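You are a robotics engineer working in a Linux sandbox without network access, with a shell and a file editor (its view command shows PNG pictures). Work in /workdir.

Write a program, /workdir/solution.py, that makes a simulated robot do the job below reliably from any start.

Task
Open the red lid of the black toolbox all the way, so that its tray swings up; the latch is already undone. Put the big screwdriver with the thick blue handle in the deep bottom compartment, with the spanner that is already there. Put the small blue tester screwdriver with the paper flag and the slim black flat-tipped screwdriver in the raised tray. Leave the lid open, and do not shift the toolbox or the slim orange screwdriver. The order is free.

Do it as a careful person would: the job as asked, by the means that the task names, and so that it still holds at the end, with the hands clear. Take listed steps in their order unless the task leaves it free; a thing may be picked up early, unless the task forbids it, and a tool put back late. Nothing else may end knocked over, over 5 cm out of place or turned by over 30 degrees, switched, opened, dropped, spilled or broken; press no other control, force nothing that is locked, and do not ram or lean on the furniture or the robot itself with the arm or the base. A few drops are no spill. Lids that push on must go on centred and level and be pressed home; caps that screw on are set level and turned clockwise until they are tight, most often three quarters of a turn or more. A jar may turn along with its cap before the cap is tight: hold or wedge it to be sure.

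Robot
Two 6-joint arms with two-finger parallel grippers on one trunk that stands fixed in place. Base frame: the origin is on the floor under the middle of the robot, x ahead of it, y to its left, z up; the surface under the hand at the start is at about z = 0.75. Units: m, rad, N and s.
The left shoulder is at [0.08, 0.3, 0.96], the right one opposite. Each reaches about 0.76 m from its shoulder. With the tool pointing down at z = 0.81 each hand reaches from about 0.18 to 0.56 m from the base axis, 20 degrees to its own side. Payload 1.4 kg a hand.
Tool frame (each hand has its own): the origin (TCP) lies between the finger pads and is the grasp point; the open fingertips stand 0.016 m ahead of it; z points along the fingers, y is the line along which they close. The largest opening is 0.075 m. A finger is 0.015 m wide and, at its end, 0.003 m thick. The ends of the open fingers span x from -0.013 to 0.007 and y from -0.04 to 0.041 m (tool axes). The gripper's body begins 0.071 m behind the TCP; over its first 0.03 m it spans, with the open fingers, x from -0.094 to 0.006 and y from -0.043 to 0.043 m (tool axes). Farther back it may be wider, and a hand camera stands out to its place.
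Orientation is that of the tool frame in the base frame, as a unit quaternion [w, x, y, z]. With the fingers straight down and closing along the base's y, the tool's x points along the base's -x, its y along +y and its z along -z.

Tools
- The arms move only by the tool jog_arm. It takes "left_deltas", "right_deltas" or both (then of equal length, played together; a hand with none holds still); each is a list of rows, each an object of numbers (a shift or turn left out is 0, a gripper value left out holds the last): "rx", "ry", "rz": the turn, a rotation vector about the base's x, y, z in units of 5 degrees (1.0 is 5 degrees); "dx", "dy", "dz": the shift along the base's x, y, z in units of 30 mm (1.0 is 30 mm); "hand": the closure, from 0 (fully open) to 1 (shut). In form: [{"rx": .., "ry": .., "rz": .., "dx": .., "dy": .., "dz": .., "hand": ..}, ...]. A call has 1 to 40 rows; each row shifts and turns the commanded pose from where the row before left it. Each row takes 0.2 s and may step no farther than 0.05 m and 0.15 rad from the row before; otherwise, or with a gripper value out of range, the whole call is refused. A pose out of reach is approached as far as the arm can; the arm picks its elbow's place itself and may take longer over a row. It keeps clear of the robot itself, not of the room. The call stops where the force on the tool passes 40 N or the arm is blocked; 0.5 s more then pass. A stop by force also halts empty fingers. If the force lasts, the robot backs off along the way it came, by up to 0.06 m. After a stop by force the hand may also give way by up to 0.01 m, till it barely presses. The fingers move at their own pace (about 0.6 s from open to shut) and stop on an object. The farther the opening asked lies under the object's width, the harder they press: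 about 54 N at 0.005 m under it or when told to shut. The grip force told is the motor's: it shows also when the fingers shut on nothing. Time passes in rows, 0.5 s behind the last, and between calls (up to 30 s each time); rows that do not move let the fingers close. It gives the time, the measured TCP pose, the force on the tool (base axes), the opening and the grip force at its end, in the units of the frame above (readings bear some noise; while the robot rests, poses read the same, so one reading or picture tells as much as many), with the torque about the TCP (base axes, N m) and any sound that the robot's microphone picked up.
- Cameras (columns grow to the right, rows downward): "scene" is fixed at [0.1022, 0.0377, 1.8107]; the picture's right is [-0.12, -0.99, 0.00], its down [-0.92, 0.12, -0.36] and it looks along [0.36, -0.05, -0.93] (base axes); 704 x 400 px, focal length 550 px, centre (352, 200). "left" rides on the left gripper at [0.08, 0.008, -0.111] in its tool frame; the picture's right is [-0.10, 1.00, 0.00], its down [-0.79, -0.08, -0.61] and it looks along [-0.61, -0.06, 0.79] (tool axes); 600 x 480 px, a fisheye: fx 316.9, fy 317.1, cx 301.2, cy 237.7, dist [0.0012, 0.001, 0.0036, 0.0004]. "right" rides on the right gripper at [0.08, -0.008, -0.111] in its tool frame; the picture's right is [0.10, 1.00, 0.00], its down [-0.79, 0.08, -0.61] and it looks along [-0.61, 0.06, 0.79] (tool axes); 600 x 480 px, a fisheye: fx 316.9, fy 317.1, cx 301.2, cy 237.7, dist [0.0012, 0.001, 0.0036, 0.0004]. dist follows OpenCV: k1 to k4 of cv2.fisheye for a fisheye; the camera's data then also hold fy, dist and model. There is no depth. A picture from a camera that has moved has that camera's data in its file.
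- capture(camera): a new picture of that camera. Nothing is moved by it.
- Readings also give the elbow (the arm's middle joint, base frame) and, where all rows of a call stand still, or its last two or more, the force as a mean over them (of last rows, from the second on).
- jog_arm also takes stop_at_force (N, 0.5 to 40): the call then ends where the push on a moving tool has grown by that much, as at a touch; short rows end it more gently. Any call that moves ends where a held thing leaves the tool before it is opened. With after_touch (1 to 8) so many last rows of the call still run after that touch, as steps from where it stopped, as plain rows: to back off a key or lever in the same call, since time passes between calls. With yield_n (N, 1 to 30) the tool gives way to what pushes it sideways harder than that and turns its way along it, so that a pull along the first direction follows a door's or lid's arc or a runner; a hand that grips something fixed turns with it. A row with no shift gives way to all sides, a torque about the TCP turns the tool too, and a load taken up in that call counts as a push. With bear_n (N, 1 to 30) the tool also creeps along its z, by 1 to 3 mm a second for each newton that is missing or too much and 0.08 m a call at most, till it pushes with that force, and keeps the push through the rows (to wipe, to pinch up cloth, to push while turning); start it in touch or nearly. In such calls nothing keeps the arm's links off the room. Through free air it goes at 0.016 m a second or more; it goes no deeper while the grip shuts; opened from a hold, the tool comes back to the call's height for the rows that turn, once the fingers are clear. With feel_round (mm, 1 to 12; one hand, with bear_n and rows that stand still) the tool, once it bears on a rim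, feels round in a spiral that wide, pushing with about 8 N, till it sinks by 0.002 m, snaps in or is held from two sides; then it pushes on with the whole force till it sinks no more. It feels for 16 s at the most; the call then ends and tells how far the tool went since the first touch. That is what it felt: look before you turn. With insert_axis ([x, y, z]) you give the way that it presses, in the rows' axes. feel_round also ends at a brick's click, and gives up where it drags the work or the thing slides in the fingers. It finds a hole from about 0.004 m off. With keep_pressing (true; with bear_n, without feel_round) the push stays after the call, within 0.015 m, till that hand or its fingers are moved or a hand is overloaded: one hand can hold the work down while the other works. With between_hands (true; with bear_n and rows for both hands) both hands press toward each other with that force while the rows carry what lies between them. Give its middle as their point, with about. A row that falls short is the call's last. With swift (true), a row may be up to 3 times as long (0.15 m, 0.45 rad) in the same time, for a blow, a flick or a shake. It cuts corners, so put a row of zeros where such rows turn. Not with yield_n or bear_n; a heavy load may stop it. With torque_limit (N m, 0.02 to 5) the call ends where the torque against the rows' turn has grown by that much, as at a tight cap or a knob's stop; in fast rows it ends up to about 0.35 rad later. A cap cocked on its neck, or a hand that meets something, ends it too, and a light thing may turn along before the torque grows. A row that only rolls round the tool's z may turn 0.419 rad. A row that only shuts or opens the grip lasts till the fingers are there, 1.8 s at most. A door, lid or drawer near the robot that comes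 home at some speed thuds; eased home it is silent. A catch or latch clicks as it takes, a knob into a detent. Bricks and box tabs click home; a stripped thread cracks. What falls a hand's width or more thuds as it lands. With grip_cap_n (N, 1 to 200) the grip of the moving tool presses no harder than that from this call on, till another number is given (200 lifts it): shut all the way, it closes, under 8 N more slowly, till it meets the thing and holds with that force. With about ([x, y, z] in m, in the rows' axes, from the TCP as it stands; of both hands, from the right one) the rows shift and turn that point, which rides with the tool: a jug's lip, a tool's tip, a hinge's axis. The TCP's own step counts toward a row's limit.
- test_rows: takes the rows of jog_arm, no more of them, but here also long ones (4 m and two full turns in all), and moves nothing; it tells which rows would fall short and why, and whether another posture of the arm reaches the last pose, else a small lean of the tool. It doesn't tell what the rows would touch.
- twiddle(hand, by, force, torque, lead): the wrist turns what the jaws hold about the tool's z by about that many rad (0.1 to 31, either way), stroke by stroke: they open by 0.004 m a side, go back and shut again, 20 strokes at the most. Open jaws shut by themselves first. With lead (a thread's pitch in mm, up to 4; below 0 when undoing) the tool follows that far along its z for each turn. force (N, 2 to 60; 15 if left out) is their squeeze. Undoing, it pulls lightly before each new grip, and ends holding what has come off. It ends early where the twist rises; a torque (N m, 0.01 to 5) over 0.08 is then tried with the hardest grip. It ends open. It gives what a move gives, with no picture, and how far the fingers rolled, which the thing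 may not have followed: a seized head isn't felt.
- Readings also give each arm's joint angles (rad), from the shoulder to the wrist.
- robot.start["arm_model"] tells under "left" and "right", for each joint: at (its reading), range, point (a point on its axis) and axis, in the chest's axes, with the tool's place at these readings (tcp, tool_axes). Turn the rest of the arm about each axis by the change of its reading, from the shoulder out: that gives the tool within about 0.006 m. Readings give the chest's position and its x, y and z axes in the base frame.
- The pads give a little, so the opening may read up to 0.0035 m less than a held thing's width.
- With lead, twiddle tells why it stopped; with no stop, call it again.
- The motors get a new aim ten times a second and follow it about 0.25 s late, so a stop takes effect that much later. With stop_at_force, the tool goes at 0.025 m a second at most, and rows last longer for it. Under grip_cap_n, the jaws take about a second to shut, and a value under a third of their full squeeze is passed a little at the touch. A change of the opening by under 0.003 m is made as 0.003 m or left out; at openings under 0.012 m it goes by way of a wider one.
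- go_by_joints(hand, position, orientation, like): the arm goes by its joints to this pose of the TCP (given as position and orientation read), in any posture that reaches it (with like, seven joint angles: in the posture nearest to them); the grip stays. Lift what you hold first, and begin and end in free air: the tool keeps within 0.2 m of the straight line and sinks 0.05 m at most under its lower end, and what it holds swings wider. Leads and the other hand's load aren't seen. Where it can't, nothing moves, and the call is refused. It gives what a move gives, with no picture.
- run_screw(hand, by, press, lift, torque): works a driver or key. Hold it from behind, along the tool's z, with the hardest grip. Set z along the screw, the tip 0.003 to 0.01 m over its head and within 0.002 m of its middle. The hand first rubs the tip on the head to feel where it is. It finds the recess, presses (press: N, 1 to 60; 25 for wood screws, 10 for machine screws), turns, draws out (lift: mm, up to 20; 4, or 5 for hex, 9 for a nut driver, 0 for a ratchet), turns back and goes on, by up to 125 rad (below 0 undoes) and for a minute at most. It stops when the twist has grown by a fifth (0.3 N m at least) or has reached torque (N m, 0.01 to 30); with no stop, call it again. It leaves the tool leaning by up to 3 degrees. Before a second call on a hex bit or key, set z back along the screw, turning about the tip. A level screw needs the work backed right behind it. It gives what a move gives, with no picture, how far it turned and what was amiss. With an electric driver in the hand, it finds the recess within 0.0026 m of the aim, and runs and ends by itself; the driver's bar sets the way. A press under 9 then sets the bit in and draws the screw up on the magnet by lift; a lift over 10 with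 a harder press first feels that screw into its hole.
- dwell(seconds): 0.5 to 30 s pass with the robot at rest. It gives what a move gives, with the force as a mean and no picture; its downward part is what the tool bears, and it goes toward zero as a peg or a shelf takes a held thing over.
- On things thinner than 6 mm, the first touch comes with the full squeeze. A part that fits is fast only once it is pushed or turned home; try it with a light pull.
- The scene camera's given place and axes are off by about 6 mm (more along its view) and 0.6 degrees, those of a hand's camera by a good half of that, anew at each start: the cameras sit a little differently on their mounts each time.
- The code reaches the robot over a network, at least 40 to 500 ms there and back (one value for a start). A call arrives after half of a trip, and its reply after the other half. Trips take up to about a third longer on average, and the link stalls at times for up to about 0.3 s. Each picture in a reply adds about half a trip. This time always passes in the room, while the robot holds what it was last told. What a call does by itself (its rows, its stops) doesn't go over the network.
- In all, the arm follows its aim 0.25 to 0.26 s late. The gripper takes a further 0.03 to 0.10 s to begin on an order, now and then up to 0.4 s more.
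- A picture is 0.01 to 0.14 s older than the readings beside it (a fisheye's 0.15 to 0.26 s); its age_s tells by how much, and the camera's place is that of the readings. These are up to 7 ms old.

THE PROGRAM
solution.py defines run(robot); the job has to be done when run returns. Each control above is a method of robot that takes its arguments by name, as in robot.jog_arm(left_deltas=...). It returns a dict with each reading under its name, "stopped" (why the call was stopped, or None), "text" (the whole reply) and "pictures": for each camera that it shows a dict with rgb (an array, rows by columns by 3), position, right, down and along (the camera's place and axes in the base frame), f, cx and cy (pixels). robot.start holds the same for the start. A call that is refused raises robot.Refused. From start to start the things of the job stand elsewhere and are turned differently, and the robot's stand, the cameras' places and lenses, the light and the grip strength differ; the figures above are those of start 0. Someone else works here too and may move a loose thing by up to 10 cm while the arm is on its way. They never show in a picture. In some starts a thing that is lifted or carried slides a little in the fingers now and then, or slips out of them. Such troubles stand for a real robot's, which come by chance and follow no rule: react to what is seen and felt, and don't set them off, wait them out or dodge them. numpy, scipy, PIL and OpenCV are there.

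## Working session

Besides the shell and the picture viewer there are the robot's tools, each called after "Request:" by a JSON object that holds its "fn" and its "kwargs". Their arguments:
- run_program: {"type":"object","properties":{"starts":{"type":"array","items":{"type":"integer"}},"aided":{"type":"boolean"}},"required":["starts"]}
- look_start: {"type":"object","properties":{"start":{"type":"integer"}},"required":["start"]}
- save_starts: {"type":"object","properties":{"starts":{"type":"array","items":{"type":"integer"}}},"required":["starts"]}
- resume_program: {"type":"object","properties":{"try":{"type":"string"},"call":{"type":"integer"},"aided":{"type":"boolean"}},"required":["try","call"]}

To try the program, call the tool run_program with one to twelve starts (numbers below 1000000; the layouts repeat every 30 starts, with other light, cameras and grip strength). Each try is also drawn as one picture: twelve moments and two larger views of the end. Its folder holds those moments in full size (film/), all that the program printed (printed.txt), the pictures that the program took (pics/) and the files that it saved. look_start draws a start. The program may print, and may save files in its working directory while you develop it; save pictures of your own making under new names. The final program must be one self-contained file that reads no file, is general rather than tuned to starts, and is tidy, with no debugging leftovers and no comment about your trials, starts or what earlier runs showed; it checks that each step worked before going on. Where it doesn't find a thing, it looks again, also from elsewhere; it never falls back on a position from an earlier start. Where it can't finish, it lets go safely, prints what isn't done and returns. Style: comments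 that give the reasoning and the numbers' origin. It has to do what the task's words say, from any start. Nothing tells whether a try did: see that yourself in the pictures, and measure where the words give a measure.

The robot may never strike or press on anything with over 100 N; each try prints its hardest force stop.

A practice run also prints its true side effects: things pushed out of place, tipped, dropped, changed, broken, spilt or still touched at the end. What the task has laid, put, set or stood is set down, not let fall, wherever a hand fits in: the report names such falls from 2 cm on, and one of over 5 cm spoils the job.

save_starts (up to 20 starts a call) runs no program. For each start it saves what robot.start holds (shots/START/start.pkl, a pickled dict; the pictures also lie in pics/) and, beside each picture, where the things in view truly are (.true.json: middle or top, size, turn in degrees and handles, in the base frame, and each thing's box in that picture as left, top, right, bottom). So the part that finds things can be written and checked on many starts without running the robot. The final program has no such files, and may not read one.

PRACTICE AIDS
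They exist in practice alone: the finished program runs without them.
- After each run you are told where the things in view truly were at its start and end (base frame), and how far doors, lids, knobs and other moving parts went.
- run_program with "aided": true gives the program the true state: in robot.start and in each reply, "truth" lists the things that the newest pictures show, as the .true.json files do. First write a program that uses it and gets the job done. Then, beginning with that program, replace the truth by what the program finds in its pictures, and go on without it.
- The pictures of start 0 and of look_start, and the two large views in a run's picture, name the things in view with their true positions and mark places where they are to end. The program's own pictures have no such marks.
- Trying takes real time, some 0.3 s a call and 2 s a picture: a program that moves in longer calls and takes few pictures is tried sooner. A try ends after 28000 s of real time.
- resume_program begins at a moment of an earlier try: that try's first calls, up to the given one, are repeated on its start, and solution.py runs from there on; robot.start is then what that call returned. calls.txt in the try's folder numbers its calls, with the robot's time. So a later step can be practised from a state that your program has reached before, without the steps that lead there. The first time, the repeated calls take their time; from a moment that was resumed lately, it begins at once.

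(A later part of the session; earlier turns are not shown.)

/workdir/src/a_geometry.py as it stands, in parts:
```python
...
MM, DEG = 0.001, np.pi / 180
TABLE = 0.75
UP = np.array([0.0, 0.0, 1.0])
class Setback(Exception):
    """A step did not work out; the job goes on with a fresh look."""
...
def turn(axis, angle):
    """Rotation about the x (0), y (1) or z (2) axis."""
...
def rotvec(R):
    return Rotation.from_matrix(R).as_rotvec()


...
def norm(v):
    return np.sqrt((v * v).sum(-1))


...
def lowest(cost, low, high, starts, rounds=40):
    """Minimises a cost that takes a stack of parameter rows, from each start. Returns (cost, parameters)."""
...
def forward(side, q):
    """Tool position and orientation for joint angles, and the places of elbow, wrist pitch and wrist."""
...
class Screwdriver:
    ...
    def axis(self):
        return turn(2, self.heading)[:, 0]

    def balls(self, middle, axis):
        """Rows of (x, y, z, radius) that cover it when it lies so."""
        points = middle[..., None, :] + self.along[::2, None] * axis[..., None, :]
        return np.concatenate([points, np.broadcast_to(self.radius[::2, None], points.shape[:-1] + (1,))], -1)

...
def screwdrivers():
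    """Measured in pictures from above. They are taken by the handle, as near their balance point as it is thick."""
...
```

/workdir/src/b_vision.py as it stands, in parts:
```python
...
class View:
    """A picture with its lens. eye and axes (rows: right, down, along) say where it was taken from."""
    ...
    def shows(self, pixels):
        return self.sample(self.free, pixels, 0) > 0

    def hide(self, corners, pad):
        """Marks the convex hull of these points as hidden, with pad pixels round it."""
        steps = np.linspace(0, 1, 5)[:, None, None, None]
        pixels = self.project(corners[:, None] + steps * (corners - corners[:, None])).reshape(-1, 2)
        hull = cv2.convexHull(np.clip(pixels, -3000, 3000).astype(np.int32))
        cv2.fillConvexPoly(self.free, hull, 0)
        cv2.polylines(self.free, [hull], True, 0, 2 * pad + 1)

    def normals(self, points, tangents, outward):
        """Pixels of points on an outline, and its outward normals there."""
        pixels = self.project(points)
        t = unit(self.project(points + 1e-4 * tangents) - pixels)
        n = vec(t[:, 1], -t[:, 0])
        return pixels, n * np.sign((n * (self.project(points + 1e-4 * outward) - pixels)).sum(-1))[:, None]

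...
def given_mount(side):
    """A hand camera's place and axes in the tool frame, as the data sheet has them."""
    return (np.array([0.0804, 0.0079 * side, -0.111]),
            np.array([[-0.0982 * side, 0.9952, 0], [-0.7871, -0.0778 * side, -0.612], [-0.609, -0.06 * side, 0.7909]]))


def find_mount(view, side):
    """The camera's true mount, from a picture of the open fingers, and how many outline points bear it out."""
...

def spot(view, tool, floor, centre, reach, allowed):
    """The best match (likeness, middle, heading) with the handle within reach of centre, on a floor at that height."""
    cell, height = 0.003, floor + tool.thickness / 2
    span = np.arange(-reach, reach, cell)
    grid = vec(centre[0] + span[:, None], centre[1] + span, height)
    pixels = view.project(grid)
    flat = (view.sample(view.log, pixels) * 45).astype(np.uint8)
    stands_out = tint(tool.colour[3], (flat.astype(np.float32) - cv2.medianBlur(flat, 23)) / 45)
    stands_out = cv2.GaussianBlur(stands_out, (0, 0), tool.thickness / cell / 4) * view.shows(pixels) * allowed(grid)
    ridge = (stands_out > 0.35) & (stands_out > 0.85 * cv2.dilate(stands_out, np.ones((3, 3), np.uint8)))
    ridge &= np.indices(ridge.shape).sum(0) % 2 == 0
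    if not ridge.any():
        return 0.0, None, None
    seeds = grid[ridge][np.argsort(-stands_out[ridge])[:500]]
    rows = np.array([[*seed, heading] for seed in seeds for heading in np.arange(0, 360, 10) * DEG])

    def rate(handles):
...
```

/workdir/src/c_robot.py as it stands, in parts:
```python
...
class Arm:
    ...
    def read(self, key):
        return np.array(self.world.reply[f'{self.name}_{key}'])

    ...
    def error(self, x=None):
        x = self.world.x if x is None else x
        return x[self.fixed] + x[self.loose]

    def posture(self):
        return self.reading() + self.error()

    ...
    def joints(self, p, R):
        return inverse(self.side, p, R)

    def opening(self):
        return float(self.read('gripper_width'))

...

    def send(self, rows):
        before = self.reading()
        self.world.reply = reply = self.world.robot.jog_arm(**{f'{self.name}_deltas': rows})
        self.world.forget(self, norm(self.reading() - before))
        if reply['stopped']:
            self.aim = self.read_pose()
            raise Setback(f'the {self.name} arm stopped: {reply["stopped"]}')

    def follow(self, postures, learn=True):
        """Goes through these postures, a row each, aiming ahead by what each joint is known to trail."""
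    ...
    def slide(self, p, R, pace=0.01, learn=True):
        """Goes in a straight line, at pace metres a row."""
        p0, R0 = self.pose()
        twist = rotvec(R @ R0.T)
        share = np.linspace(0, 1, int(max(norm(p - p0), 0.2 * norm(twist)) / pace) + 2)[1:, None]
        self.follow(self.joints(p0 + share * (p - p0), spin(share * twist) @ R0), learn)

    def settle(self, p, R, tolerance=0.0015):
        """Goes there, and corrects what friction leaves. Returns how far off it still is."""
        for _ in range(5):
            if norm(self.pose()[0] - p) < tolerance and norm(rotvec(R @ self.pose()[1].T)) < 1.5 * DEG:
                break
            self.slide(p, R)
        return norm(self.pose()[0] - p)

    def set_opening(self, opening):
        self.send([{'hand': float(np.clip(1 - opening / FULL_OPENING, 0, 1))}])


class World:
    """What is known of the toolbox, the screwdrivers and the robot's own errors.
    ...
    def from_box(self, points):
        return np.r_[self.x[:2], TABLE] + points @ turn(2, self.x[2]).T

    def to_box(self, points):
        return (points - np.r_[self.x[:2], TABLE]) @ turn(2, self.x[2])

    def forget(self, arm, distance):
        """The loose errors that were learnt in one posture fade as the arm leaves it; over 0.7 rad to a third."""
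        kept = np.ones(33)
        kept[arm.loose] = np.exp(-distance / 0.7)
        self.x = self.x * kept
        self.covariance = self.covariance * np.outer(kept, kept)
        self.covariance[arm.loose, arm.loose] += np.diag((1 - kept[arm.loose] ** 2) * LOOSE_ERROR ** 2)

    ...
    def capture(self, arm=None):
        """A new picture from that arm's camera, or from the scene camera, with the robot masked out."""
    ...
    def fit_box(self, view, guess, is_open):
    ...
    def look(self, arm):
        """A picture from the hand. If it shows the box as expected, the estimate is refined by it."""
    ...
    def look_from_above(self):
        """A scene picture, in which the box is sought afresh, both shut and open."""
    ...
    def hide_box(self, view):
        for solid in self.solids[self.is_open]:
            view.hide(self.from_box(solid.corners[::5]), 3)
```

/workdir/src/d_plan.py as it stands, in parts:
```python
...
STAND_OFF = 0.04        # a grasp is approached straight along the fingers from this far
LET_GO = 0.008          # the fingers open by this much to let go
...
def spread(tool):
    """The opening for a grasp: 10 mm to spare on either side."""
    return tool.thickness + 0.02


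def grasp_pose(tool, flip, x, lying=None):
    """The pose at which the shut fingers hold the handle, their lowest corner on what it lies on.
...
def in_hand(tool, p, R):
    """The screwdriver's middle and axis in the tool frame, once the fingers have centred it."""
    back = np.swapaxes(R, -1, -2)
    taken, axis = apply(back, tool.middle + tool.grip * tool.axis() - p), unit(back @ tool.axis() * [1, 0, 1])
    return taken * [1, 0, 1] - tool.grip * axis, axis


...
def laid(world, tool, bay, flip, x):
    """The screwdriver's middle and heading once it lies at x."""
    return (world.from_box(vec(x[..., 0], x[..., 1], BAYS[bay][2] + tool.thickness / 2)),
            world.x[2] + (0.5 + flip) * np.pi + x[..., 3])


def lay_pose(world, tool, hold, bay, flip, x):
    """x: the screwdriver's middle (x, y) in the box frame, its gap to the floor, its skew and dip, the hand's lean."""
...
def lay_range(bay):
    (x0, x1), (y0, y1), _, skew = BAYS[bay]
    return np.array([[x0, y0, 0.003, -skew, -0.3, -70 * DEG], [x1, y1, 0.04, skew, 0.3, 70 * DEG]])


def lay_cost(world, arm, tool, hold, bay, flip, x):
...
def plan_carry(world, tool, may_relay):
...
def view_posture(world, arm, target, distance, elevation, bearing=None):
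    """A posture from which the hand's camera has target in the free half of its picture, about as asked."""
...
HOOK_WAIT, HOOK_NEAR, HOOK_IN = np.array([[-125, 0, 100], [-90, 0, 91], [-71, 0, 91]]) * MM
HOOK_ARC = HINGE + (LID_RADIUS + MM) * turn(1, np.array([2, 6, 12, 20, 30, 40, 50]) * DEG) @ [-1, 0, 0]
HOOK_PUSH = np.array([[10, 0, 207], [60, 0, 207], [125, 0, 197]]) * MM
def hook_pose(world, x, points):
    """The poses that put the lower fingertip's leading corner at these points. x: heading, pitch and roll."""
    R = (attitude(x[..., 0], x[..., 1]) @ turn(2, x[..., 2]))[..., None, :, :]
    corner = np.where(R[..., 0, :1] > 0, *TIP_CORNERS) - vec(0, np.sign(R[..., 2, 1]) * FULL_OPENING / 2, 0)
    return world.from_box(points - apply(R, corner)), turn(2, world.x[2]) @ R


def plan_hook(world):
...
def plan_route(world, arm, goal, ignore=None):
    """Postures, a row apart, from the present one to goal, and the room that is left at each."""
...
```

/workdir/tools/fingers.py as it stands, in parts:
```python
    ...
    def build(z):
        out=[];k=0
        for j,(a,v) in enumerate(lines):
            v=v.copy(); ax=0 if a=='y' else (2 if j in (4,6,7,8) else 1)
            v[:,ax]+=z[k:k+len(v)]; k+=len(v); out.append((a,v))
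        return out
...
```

```bash
cd /workdir; cat > src/e_job.py <<'E'
# ----------------------------------------------------------------------------------------------------------- the job

PARKED = np.array([1.3, 0.3, 1.3, 1.15, 0, 0])          # swung out to the side, 0.2 m over the table
SEEN = 0.45                                             # the likeness from which a screwdriver counts as seen


def parked(arm):
    return PARKED * [arm.side, 1, 1, 1, 1, 1]


def travel(world, arm, goal, ignore=None):
    if norm(goal - arm.posture()) > 0.03:
        arm.follow(plan_route(world, arm, goal, ignore)[0])


def park(world, but=None):
    for arm in world.arms:
        if arm is not but and norm(parked(arm) - arm.posture()) > 0.2:
            travel(world, arm, parked(arm))


def clear_the_view(world):
    """Nothing is known yet of what lies under the hands, so they go straight up before they swing aside."""
    for arm in world.arms:
        arm.calibrate(View(world.robot.start['pictures'][arm.name], arm))
        p, R = arm.pose()
        arm.slide(p + 0.07 * UP, R, 0.02)
        way = np.linspace(arm.posture(), parked(arm), 19)
        arm.follow(way[1:9])
        if arm.mount_support < 140:                     # the dark box was behind the fingers
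            arm.calibrate(world.capture(arm))
        arm.follow(way[9:])


def look_at_box(world, arm):
    """From the front and 0.4 m away the whole outline is in view, which ties this arm's readings to the box."""
    for distance, elevation in ((0.38, 45 * DEG), (0.45, 60 * DEG)):
        travel(world, arm, view_posture(world, arm, world.from_box(0.08 * UP), distance, elevation, 0)[1])
        view = world.look(arm)
        if view.fits and arm.knows_box:
            return view
    raise Setback(f'the {arm.name} hand does not see the toolbox as expected')


def find_on_table(world, view, tools, centre, reach):
    """Places those of the tools that the view shows on the table. The best match is settled first, and masked."""
    world.hide_box(view)
    found = []
    while tools:
        matches = [spot(view, tool, TABLE, centre, reach) for tool in tools]
        best = max(range(len(tools)), key=lambda k: matches[k][0])
        if matches[best][0] < SEEN:
            break
        tool, tools = tools[best], tools[:best] + tools[best + 1:]
        _, tool.middle, tool.heading = matches[best]
        view.hide_tool(tool)
        found.append(tool)
    return found


def survey(world):
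    park(world)
    view = world.look_from_above()
    loose = [tool for tool in world.tools if not tool.stowed]
    for tool in loose:
        tool.middle = None
    find_on_table(world, view, loose, world.from_box(0 * UP), 0.6)


def open_lid(world):
    arm, x = plan_hook(world)
    look_at_box(world, arm)

    def pose(point):
        p, R = hook_pose(world, x, point[None])
        return p[0], R[0]

    travel(world, arm, arm.joints(*pose(HOOK_WAIT)))
    for point in (HOOK_WAIT, HOOK_NEAR, HOOK_NEAR):
        arm.settle(*pose(point))
        if not world.look(arm).fits:
            raise Setback('the catch is not where it was expected')
    arm.settle(*pose(HOOK_NEAR), 0.001)
    arm.slide(*pose((HOOK_NEAR + HOOK_IN) / 2))
    arm.slide(*pose(HOOK_IN), 0.005)
    for point in HOOK_ARC:
        arm.slide(*pose(point), 0.007)
    for point in (*HOOK_PUSH, HOOK_PUSH[0] - [0.06, 0, 0]):
        arm.slide(*pose(point), 0.012)
    world.is_open = True


def take(world, tool, plan):
    arm = plan.arm
    if not arm.knows_box:
        look_at_box(world, arm)
    arm.set_opening(spread(tool))
    p, R = grasp_pose(tool, plan.grasp_flip, plan.grasp)
    travel(world, arm, arm.joints(p - STAND_OFF * R[:, 2], R))
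    for _ in range(4):
        view = world.look(arm)
        world.hide_box(view)
        score, middle, heading = spot(view, tool, tool.middle[2] - tool.thickness / 2, tool.handle(), 0.04)
        if score < SEEN or norm(middle - tool.middle) > 0.03 or np.cos(heading - tool.heading) < np.cos(15 * DEG):
            raise Setback(f'{tool.name} is not where it was seen')
        tool.middle, tool.heading = middle, heading
        p, R = grasp_pose(tool, plan.grasp_flip, plan.grasp)
        if norm(p - STAND_OFF * R[:, 2] - arm.pose()[0]) < 0.004:
            break
        arm.settle(p - STAND_OFF * R[:, 2], R)
    # The readings are not good enough to put the fingertips beside a handle 10 mm thick, so the table is felt for:
    # it has been reached when the hand stays 5 mm behind its aim, which takes some 3 N.
    arm.slide(p - 0.012 * R[:, 2], R)
    arm.settle(p - 0.012 * R[:, 2], R)
    for height in np.arange(6, -19, -3) * MM:
        arm.follow([arm.joints(p + height * UP, R)], learn=False)
        if arm.pose()[0][2] - p[2] - height > 0.005:
            break
    reached, R = arm.pose()
    arm.set_opening(0)
    arm.tool, arm.hold = tool, in_hand(tool, np.r_[reached[:2], p[2]], R)
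    arm.slide(reached - 0.03 * R[:, 2], R)
    check_hold(arm)


def check_hold(arm):
    if not -0.007 < arm.opening() - arm.tool.thickness < 0.004:
        raise Setback(f'{arm.tool.name} is not in the hand')


def lay(world, tool, plan):
    arm = plan.arm

    def pose():
        cost, plan.lay = lowest(lambda x: lay_cost(world, arm, tool, arm.hold, plan.bay, plan.lay_flip, x),
                                *lay_range(plan.bay), [plan.lay])
        return lay_pose(world, tool, arm.hold, plan.bay, plan.lay_flip, plan.lay)

    # The way is broken for a look before it gets tight, and again just short of its end.
    postures, room = plan_route(world, arm, arm.joints(*pose()))
    arm.follow(postures[:np.flatnonzero(room >= min(0.025, room.max()))[-1] + 1])
    check_hold(arm)
    world.look(arm)
    p, R = pose()
    travel(world, arm, arm.joints(p - 0.015 * R[:, 2], R))
    check_hold(arm)
    world.look(arm)
    p, R = lay_pose(world, tool, arm.hold, plan.bay, plan.lay_flip, plan.lay)
    arm.slide(p, R, 0.006)
    arm.set_opening(arm.opening() + LET_GO + 0.002)
    arm.tool, tool.stowed = None, plan.bay != 'table'
    tool.middle, tool.heading = laid(world, tool, plan.bay, plan.lay_flip, plan.lay)
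    arm.slide(p - 0.025 * R[:, 2], R, 0.008)


def run(robot):
    world = World(robot)
    clear_the_view(world)
    for _ in range(10):
        try:
            survey(world)
            todo = [tool for tool in world.tools if tool.bay and not tool.stowed and tool.middle is not None]
            if not world.is_open:
                open_lid(world)
            elif todo:
                plan = plan_carry(world, todo[0], True)
                take(world, todo[0], plan)
                lay(world, todo[0], plan)
                travel(world, plan.arm, view_posture(world, plan.arm, todo[0].middle, 0.28, 70 * DEG)[1])
                world.look(plan.arm)
            else:
                break
        except Setback as setback:
            print(setback)
            for arm in world.arms:
                if arm.tool:
                    return
E
python3 - <<'E'
p='/workdir/src/c_robot.py'; s=open(p).read()
s=s.replace('''    def send(self, rows):''','''    def calibrate(self, view):
        support, mount = find_mount(view, self.side)
        if support > self.mount_support:
            self.mount_support, self.mount = support, mount

    def send(self, rows):''')
open(p,'w').write(s)
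p='/workdir/src/b_vision.py'; s=open(p).read()
s=s.replace("def spot(view, tool, floor, centre, reach, allowed):","def spot(view, tool, floor, centre, reach):").replace(" * view.shows(pixels) * allowed(grid)"," * view.shows(pixels)")
s=s.replace('''    def normals(self, points''','''    def hide_tool(self, tool):
        ends = tool.middle + tool.along[[0, -1], None] * tool.axis()
        self.hide(ends, int(0.6 * tool.thickness * self.lens['f'] / norm(tool.middle - self.eye)) + 1)

    def normals(self, points''')
s=s.replace('''hull = cv2.convexHull(np.clip''','''hull = cv2.convexHull(np.clip''')
open(p,'w').write(s)
p='/workdir/src/a_geometry.py'; s=open(p).read()
s=s.replace('''    def balls(self, middle, axis):''','''    def handle(self):
        return self.middle + self.grip * self.axis()

    def balls(self, middle, axis):''')
open(p,'w').write(s)
p='/workdir/src/d_plan.py'; s=open(p).read()
s=s.replace("tool.middle + tool.grip * tool.axis() - p","tool.handle() - p")
open(p,'w').write(s)
E
cat > tools/build.sh <<'E'
#!/bin/bash
# build.sh [dev]: joins the parts into solution.py
cd /workdir
python3 - "$@" <<'P'
import sys,glob
parts=[open(f).read().strip('\n') for f in sorted(glob.glob('src/[a-e]_*.py'))]
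s='\n\n\n'.join(parts)+'\n'
open('/tmp/core.py','w').write(s)
for extra in sys.argv[1:]: s+='\n\n'+open(f'tools/{extra}.py').read()
open('solution.py','w').write(s)
P
E
chmod +x tools/build.sh
cat > tools/dev.py <<'E'
# ---- development wrapper
import pickle, time, traceback
np.set_printoptions(precision=1, suppress=True, linewidth=200)
LOG = []
NAMES = ['big cross-head screwdriver', 'slim flat screwdriver', 'mains tester screwdriver', 'slim cross-head screwdriver']
class Spy:
    def __init__(s, robot):
        s.r, s.start, s.truth, s.n, s.t = robot, robot.start, {}, 0, 0
        s.note(robot.start)
    def note(s, reply):
        s.fresh = {t['name']: t for t in reply.get('truth', [])}
        s.truth.update(s.fresh)
        s.t = reply.get('time_s', s.t)
        return reply
    def __getattr__(s, name):
        def call(**kw):
            s.n += 1
            reply = s.note(getattr(s.r, name)(**kw))
            if 'sound' in reply.get('text', '').lower() or 'heard' in reply.get('text', '').lower():
                print('    SOUND', s.n, [l for l in reply['text'].split('\n') if 'sound' in l.lower() or 'heard' in l.lower()])
            return reply
        return call
def say(*a): print(f'[{SPY.n:3d} {SPY.t:5.0f}s]', *a)
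def wrap(owner, name, after, before=None):
    f = owner[name] if isinstance(owner, dict) else getattr(owner, name)
    def g(*a, **k):
        t0 = time.process_time()
        if before: before(*a, **k)
        r = f(*a, **k)
        after(r, time.process_time() - t0, *a, **k)
        return r
    owner.__setitem__(name, g) if isinstance(owner, dict) else setattr(owner, name, g)
def box_truth():
    T = SPY.truth
    if 'toolbox' not in T: return None
    yaw = (T['toolbox']['yaw'] + 90) * DEG
    return np.r_[np.array(T['toolbox']['centre'][:2]) + 0.003 * np.array([np.cos(yaw), np.sin(yaw)]), yaw]
def on_capture(view, dt, world, arm=None):
    WORLD[0] = world
    LOG.append(dict(n=SPY.n, lens=view.lens, arm=arm and arm.name, reading=view.reading, x=world.x.copy(), cov=world.covariance.copy(), is_open=world.is_open,
                    mount=arm and arm.mount, opening=arm and arm.opening(), truth=dict(SPY.truth), fresh=list(SPY.fresh), reply={k: v for k, v in world.reply.items() if k not in ('pictures', 'arm_model')},
                    tool=arm and arm.tool and world.tools.index(arm.tool), hold=arm and arm.hold,
                    tools=[(t.middle, t.heading, t.stowed) for t in world.tools]))
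def on_fit(r, dt, world, view, guess, is_open):
    x = r[0]; b = box_truth()
    msg = f'fit {view.arm.name if view.arm else "scene"} open={is_open} good {r[2]} share {r[3]:.2f}'
    if b is not None: msg += f' box err {(x[:3] - b) / [MM, MM, DEG]} lid {SPY.truth.get("toolbox lid", {}).get("now")}'
    else: msg += f' box {x[:3] / [MM, MM, DEG]}'
    if view.arm:
        rel = lambda x: (forward(view.arm.side, view.reading + view.arm.error(x))[0] - np.r_[x[:2], TABLE]) @ turn(2, x[2])
        msg += f' tcp {rel(x) / MM} moved {(rel(x) - rel(guess)) / MM} err {view.arm.error(x) / MM}'
    LOG[-1].setdefault('fits', []).append((x, r[2], r[3], is_open))
    say(msg, f'{dt:.1f}s')
def on_spot(r, dt, view, tool, *a, **k):
    T = SPY.truth.get(NAMES[[t.name for t in screwdrivers()].index(tool.name)])
    e = '' if T is None or r[1] is None else f'err {(r[1] - T["centre"]) / MM} {(r[2] / DEG - T["yaw"] + 180) % 360 - 180:.1f}'
    say(f'  spot {view.arm.name if view.arm else "scene"} {tool.name[4:14]} {r[0]:.2f}', None if r[1] is None else (r[1] / MM, round(r[2] / DEG)), e, f'{dt:.1f}s')
def on_follow(r, dt, arm, postures, learn=True):
    p, R = arm.pose(); P, Q, _ = forward(arm.side, np.asarray(postures[-1]))
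    if VERBOSE: say(f'    {arm.name} rows {len(postures)} to {arm.world.to_box(P) / MM} off {(p - P) / MM} {rotvec(R @ Q.T) / DEG} F {arm.read("force")} w {arm.opening() / MM:.1f}')
def on_carry(r, dt, world, tool, *a):
    say(f'PLAN {tool.name}: {r.arm.name} cost {r.cost:.1f} flips {r.grasp_flip}{r.lay_flip} grasp {r.grasp / [DEG, DEG, MM]} {r.bay} {r.lay / [MM, MM, MM, DEG, DEG, DEG]} {dt:.1f}s')
VERBOSE = True
WORLD = [None]
G = globals()
wrap(World, 'capture', on_capture); wrap(World, 'fit_box', on_fit); wrap(G, 'spot', on_spot); wrap(Arm, 'follow', on_follow)
wrap(G, 'plan_carry', on_carry)
wrap(G, 'plan_hook', lambda r, dt, w: say('HOOK', r[0].name, r[1] / DEG, f'{dt:.1f}s'))
wrap(G, 'plan_route', lambda r, dt, *a, **k: say(f'  route rows {len(r[0])} room {r[1].min() / MM:.0f} {dt:.1f}s'))
wrap(G, 'view_posture', lambda r, dt, *a, **k: say(f'  view cost {r[0]:.1f} {dt:.1f}s'))
wrap(G, 'find_mount', lambda r, dt, v, side: say(f'mount {side} support {r[0]} {(r[1][0] - given_mount(side)[0]) / MM}'))
wrap(Arm, 'set_opening', lambda r, dt, arm, o: say(f'  opening {o / MM:.1f} -> {arm.opening() / MM:.1f} force {arm.read("gripper_force")}'))
_init = Setback.__init__
def _told(self, *a): say('SETBACK', *a); Exception.__init__(self, *a)
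Setback.__init__ = _told
_run = run
def run(robot):
    global SPY
    SPY = Spy(robot)
    try:
        _run(SPY)
    except Exception:
        print(traceback.format_exc())
    say('END cpu', time.process_time())
    for e in LOG:
        e['lens'] = {k: v for k, v in e['lens'].items() if k != 'rgb'}
    pickle.dump(LOG, open('log.pkl', 'wb'))
E
tools/build.sh dev
cat > /tmp/t1.py <<'E'
import pickle,time,sys
exec(open('/tmp/core.py').read())
from PIL import Image
np.set_printoptions(precision=1,suppress=True,linewidth=170)
class Robot: pass
L=pickle.load(open('runs/008_start0/log.pkl','rb'))
r=Robot(); r.start=pickle.load(open('shots/0/start.pkl','rb'))
t0=time.time(); w=World(r); print('world',time.time()-t0)
arm=w.arms[1]; arm.calibrate(View(r.start['pictures']['right'],arm)); print(arm.mount_support)
r.capture=lambda camera: r.start
t0=time.time(); v=w.look_from_above(); print(w.is_open,w.x[:9]*1e3,time.time()-t0)
for e in L[:3]:
    w.reply=e['state']; r.capture=lambda camera: e
    t0=time.time(); v=w.look(arm); print(v.fits,w.x[:3]*1e3,arm.error()*1e3,(w.to_box(arm.pose()[0]+arm.pose()[1]@[0.001,0.0375,0.0145]))*1e3,(w.to_box(arm.pose()[0]+arm.pose()[1]@[0.001,-0.0375,0.0145]))*1e3,time.time()-t0)
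w.reply=L[-2]['state']; r.capture=lambda camera: L[-1]
t0=time.time(); v=w.look_from_above(); print(w.is_open,w.x[:9]*1e3,time.time()-t0)
for e in L[-4:-1]:
    w.reply=e['state']; r.capture=lambda camera: e; w.forget(arm,0.5)
    v=w.capture(arm); print(w.fit_box(v,w.x,True)[2:])
    t0=time.time(); v=w.look(arm); print(v.fits,w.x[:3]*1e3,arm.error()*1e3,time.time()-t0)
E
OMP_NUM_THREADS=1 python3 /tmp/t1.py
```

```text
world 0.6996855735778809
127
False [527.8 -33.5  -3.    0.   -0.   -3.2   0.9  -0.7  -0. ] 0.1931171417236328
True [528.6 -32.7  -7.5] [  5.4  11.8   3.6 -13.8  -7.8  51.1] [-104.7   -3.7   99.5] [-100.3   -0.1  174.3] 0.08538651466369629
True [528.1 -31.8 -11.1] [  8.6  16.1  -5.7  -9.8 -16.4  52.5] [-88.1   4.3  91.2] [-83.5   4.3 166.1] 0.06583261489868164
True [529.6 -29.5 -10.9] [  7.1  20.3 -11.5 -14.1 -10.3  57. ] [-70.9   1.6  91.2] [-67.    0.3 166.1] 0.06680679321289062
True [ 561.7  -28.3 -122.     0.1    1.2   -3.2    5.    -2.8   -3.4] 0.18560099601745605
(184, np.float64(0.7076923076923077))
True [ 568.5  -26.4 -111.9] [ -5.4  16.5 -10.8   4.1  12.4  50.7] 0.0747365951538086
(95, np.float64(0.6985294117647058))
True [ 568.2  -26.5 -111.2] [ -5.7  16.7 -12.4   7.8   7.2  48.4] 0.0690758228302002
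(61, np.float64(0.8133333333333334))
True [ 567.7  -27.2 -110.2] [ -5.4  16.  -12.5   7.    9.3  43.7] 0.06318259239196777
```

Request:
{"fn": "run_program", "kwargs": {"starts": [0], "aided": true}}

```text
start 0: the program ran to its end; ended at 337 s after 158 calls; force stops 0; side effects: none; picture: runs/009_start0/film.png
truly, at the start (base frame, m): toolbox lid middle [0.539, -0.033, 0.871], turned to -0.0 degrees (shut 0.0, open 120.0); big cross-head screwdriver middle [0.484, 0.204, 0.76], turned -2.0 degrees; mains tester screwdriver middle [0.473, -0.285, 0.756], turned -125.0 degrees; toolbox tray inside top [0.546, -0.058, 0.834], turned -90.0 degrees; slim flat screwdriver middle [0.571, 0.314, 0.755], turned 85.0 degrees; tester flag label middle [0.446, -0.289, 0.754], turned to 4.0 degrees (shut 0.0, open 170.0); slim cross-head screwdriver middle [0.608, -0.433, 0.755], turned 0.0 degrees; toolbox latch middle [0.462, -0.033, 0.81], turned to 160.0 degrees (shut 0.0, open 160.0); toolbox handle middle [0.568, -0.033, 0.88], turned to -0.0 degrees (shut 0.0, open 90.0); toolbox middle [0.536, -0.033, 0.797], turned -90.0 degrees
truly, at the end (base frame, m): toolbox lid middle [0.674, -0.033, 0.897], turned to 120.0 degrees (shut 0.0, open 120.0); big cross-head screwdriver middle [0.543, -0.035, 0.773], turned -85.0 degrees; toolbox bottom top [0.528, -0.033, 0.754], turned -90.0 degrees; mains tester screwdriver middle [0.618, -0.074, 0.868], turned -92.0 degrees; toolbox tray inside top [0.621, -0.058, 0.862], turned -90.0 degrees; slim flat screwdriver middle [0.635, -0.045, 0.867], turned -98.0 degrees
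truly, parts that move: toolbox lid turns from 0 (shut) to 120 (open) degrees: -0 at the start, -0 to 120 on the way, 120 at the end; tester flag label turns from 0 (shut) to 170 (open) degrees: 4 at the start, -49.9 to 4 on the way, -49.9 at the end; toolbox latch turns from 0 (shut) to 160 (open) degrees: 160 at the start, 160 to 160 on the way, 160 at the end; toolbox handle turns from 0 (shut) to 90 (open) degrees: -0 at the start, -0 to -0 on the way, 0 at the end; left tray link turns from 0 (shut) to 120 (open) degrees: 120 at the start, 120 to 120 on the way, 120 at the end; toolbox tray turns from 0 (shut) to 120 (open) degrees: 120 at the start, 120 to 120 on the way, 120 at the end; right tray link turns from 0 (shut) to 120 (open) degrees: 120 at the start, 120 to 120 on the way, 120 at the end
-1.  -0.3] F [-5.9  0.1  2.1] w 33.8
[141   298s]     right rows 1 to [ -36.3 -215.9   19.6] off [-0.4  0.   1.3] [ 0.1 -0.  -0. ] F [-0.5 -0.5  0.8] w 33.8
[142   300s]     right rows 1 to [ -36.3 -215.9   16.6] off [3.1 0.2 2.3] [ 0.2 -1.  -0. ] F [-0.8  0.3  1. ] w 33.8
[143   301s]     right rows 1 to [ -36.3 -215.9   13.6] off [0.7 0.  3.2] [ 0.1 -0.5  0.1] F [-3.5 -1.   1.7] w 33.8
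[144   302s]     right rows 1 to [ -36.3 -215.9   10.6] off [1.  0.1 6.1] [ 0.2 -0.3 -0.4] F [-4.4 -1.   3.6] w 33.8
[145   304s]   opening 0.0 -> 13.8 force 53.5
[146   306s]     right rows 4 to [ -42.8 -229.2   42.5] off [-1.1 -0.6 -1.1] [ 0.2  0.2 -0. ] F [ 3.   0.6 -2.1] w 13.5
[146   306s]   route rows 19 room 5 0.7s
[147   310s]     right rows 16 to [ 82.2  -1.2 168.2] off [-0.1 -0.6  0.3] [0.3 0.4 0.2] F [-6.4 -2.3 -0.6] w 13.5
[148   310s] fit right open=True good 142 share 0.84 box err [-8.9  5.1  0.7] lid 120.0 tcp [ 73.7   2.3 166. ] moved [-8.4  4.2 -2.5] err [ 28.9  -3.7  19.8   5.4 -21.7   9.5] 0.1s
[148   310s]   route rows 2 room 13 0.2s
[149   313s]     right rows 2 to [ 70.    2.4 153.2] off [ 0.3  0.9 -0.5] [ 0.1 -0.1 -0.1] F [-5.4 -1.3 -0.5] w 13.5
[150   313s] fit right open=True good 140 share 0.89 box err [-9.1  4.8  0.7] lid 120.0 tcp [ 69.4   5.2 152.9] moved [-0.9  1.8  0.2] err [ 31.1  -3.9  19.8   5.9 -20.1   7.3] 0.1s
[151   315s]     right rows 3 to [ 74.7  10.8 141.7] off [1.2 0.4 0.7] [-0.1 -0.2 -0.3] F [-7.  -4.4 -1.1] w 13.5
[152   317s]   opening 23.5 -> 23.7 force 0.0
[153   319s]     right rows 4 to [ 66.9  -3.1 160.9] off [ 2.9  0.  -0.8] [-0.  -0.5 -0.2] F [ 4.6  3.  -0.5] w 23.7
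[153   319s]   view cost 1.8 0.0s
[153   319s]   route rows 42 room 11 0.3s
[155   329s]     right rows 42 to [ 26.  -48.2 263.3] off [-1.8 -1.7 -3.8] [-0.2  0.7  0.1] F [ 1.   0.1 -1.3] w 23.7
[156   329s] fit right open=True good 102 share 0.61 box err [-8.9  5.   0.7] lid 120.0 tcp [ 21.4 -51.7 260.8] moved [-2.8 -1.8  1.2] err [ 26.5  -4.1  18.2  14.2 -20.   19.9] 0.1s
[156   329s]   route rows 26 room 97 0.3s
[157   336s]     right rows 26 to [-386.  -597.4  209.9] off [ 1.6 -4.1  1.8] [-1.3 -0.6 -0.4] F [ 2.1 -5.2  2.2] w 23.7
[158   336s] fit scene open=False good 66 share 0.39 box err [208.7  13.6   0.4] lid 120.0 0.0s
[158   336s] fit scene open=True good 161 share 0.66 box err [-9.2  5.1  0.6] lid 120.0 0.0s
[158   336s]   spot scene orange scr 0.63 (array([ 600.6, -423.1,  755.2]), 2) err [-7.4  9.9  0.2] 1.8 0.5s
[158   336s] END cpu 39.331541317
```

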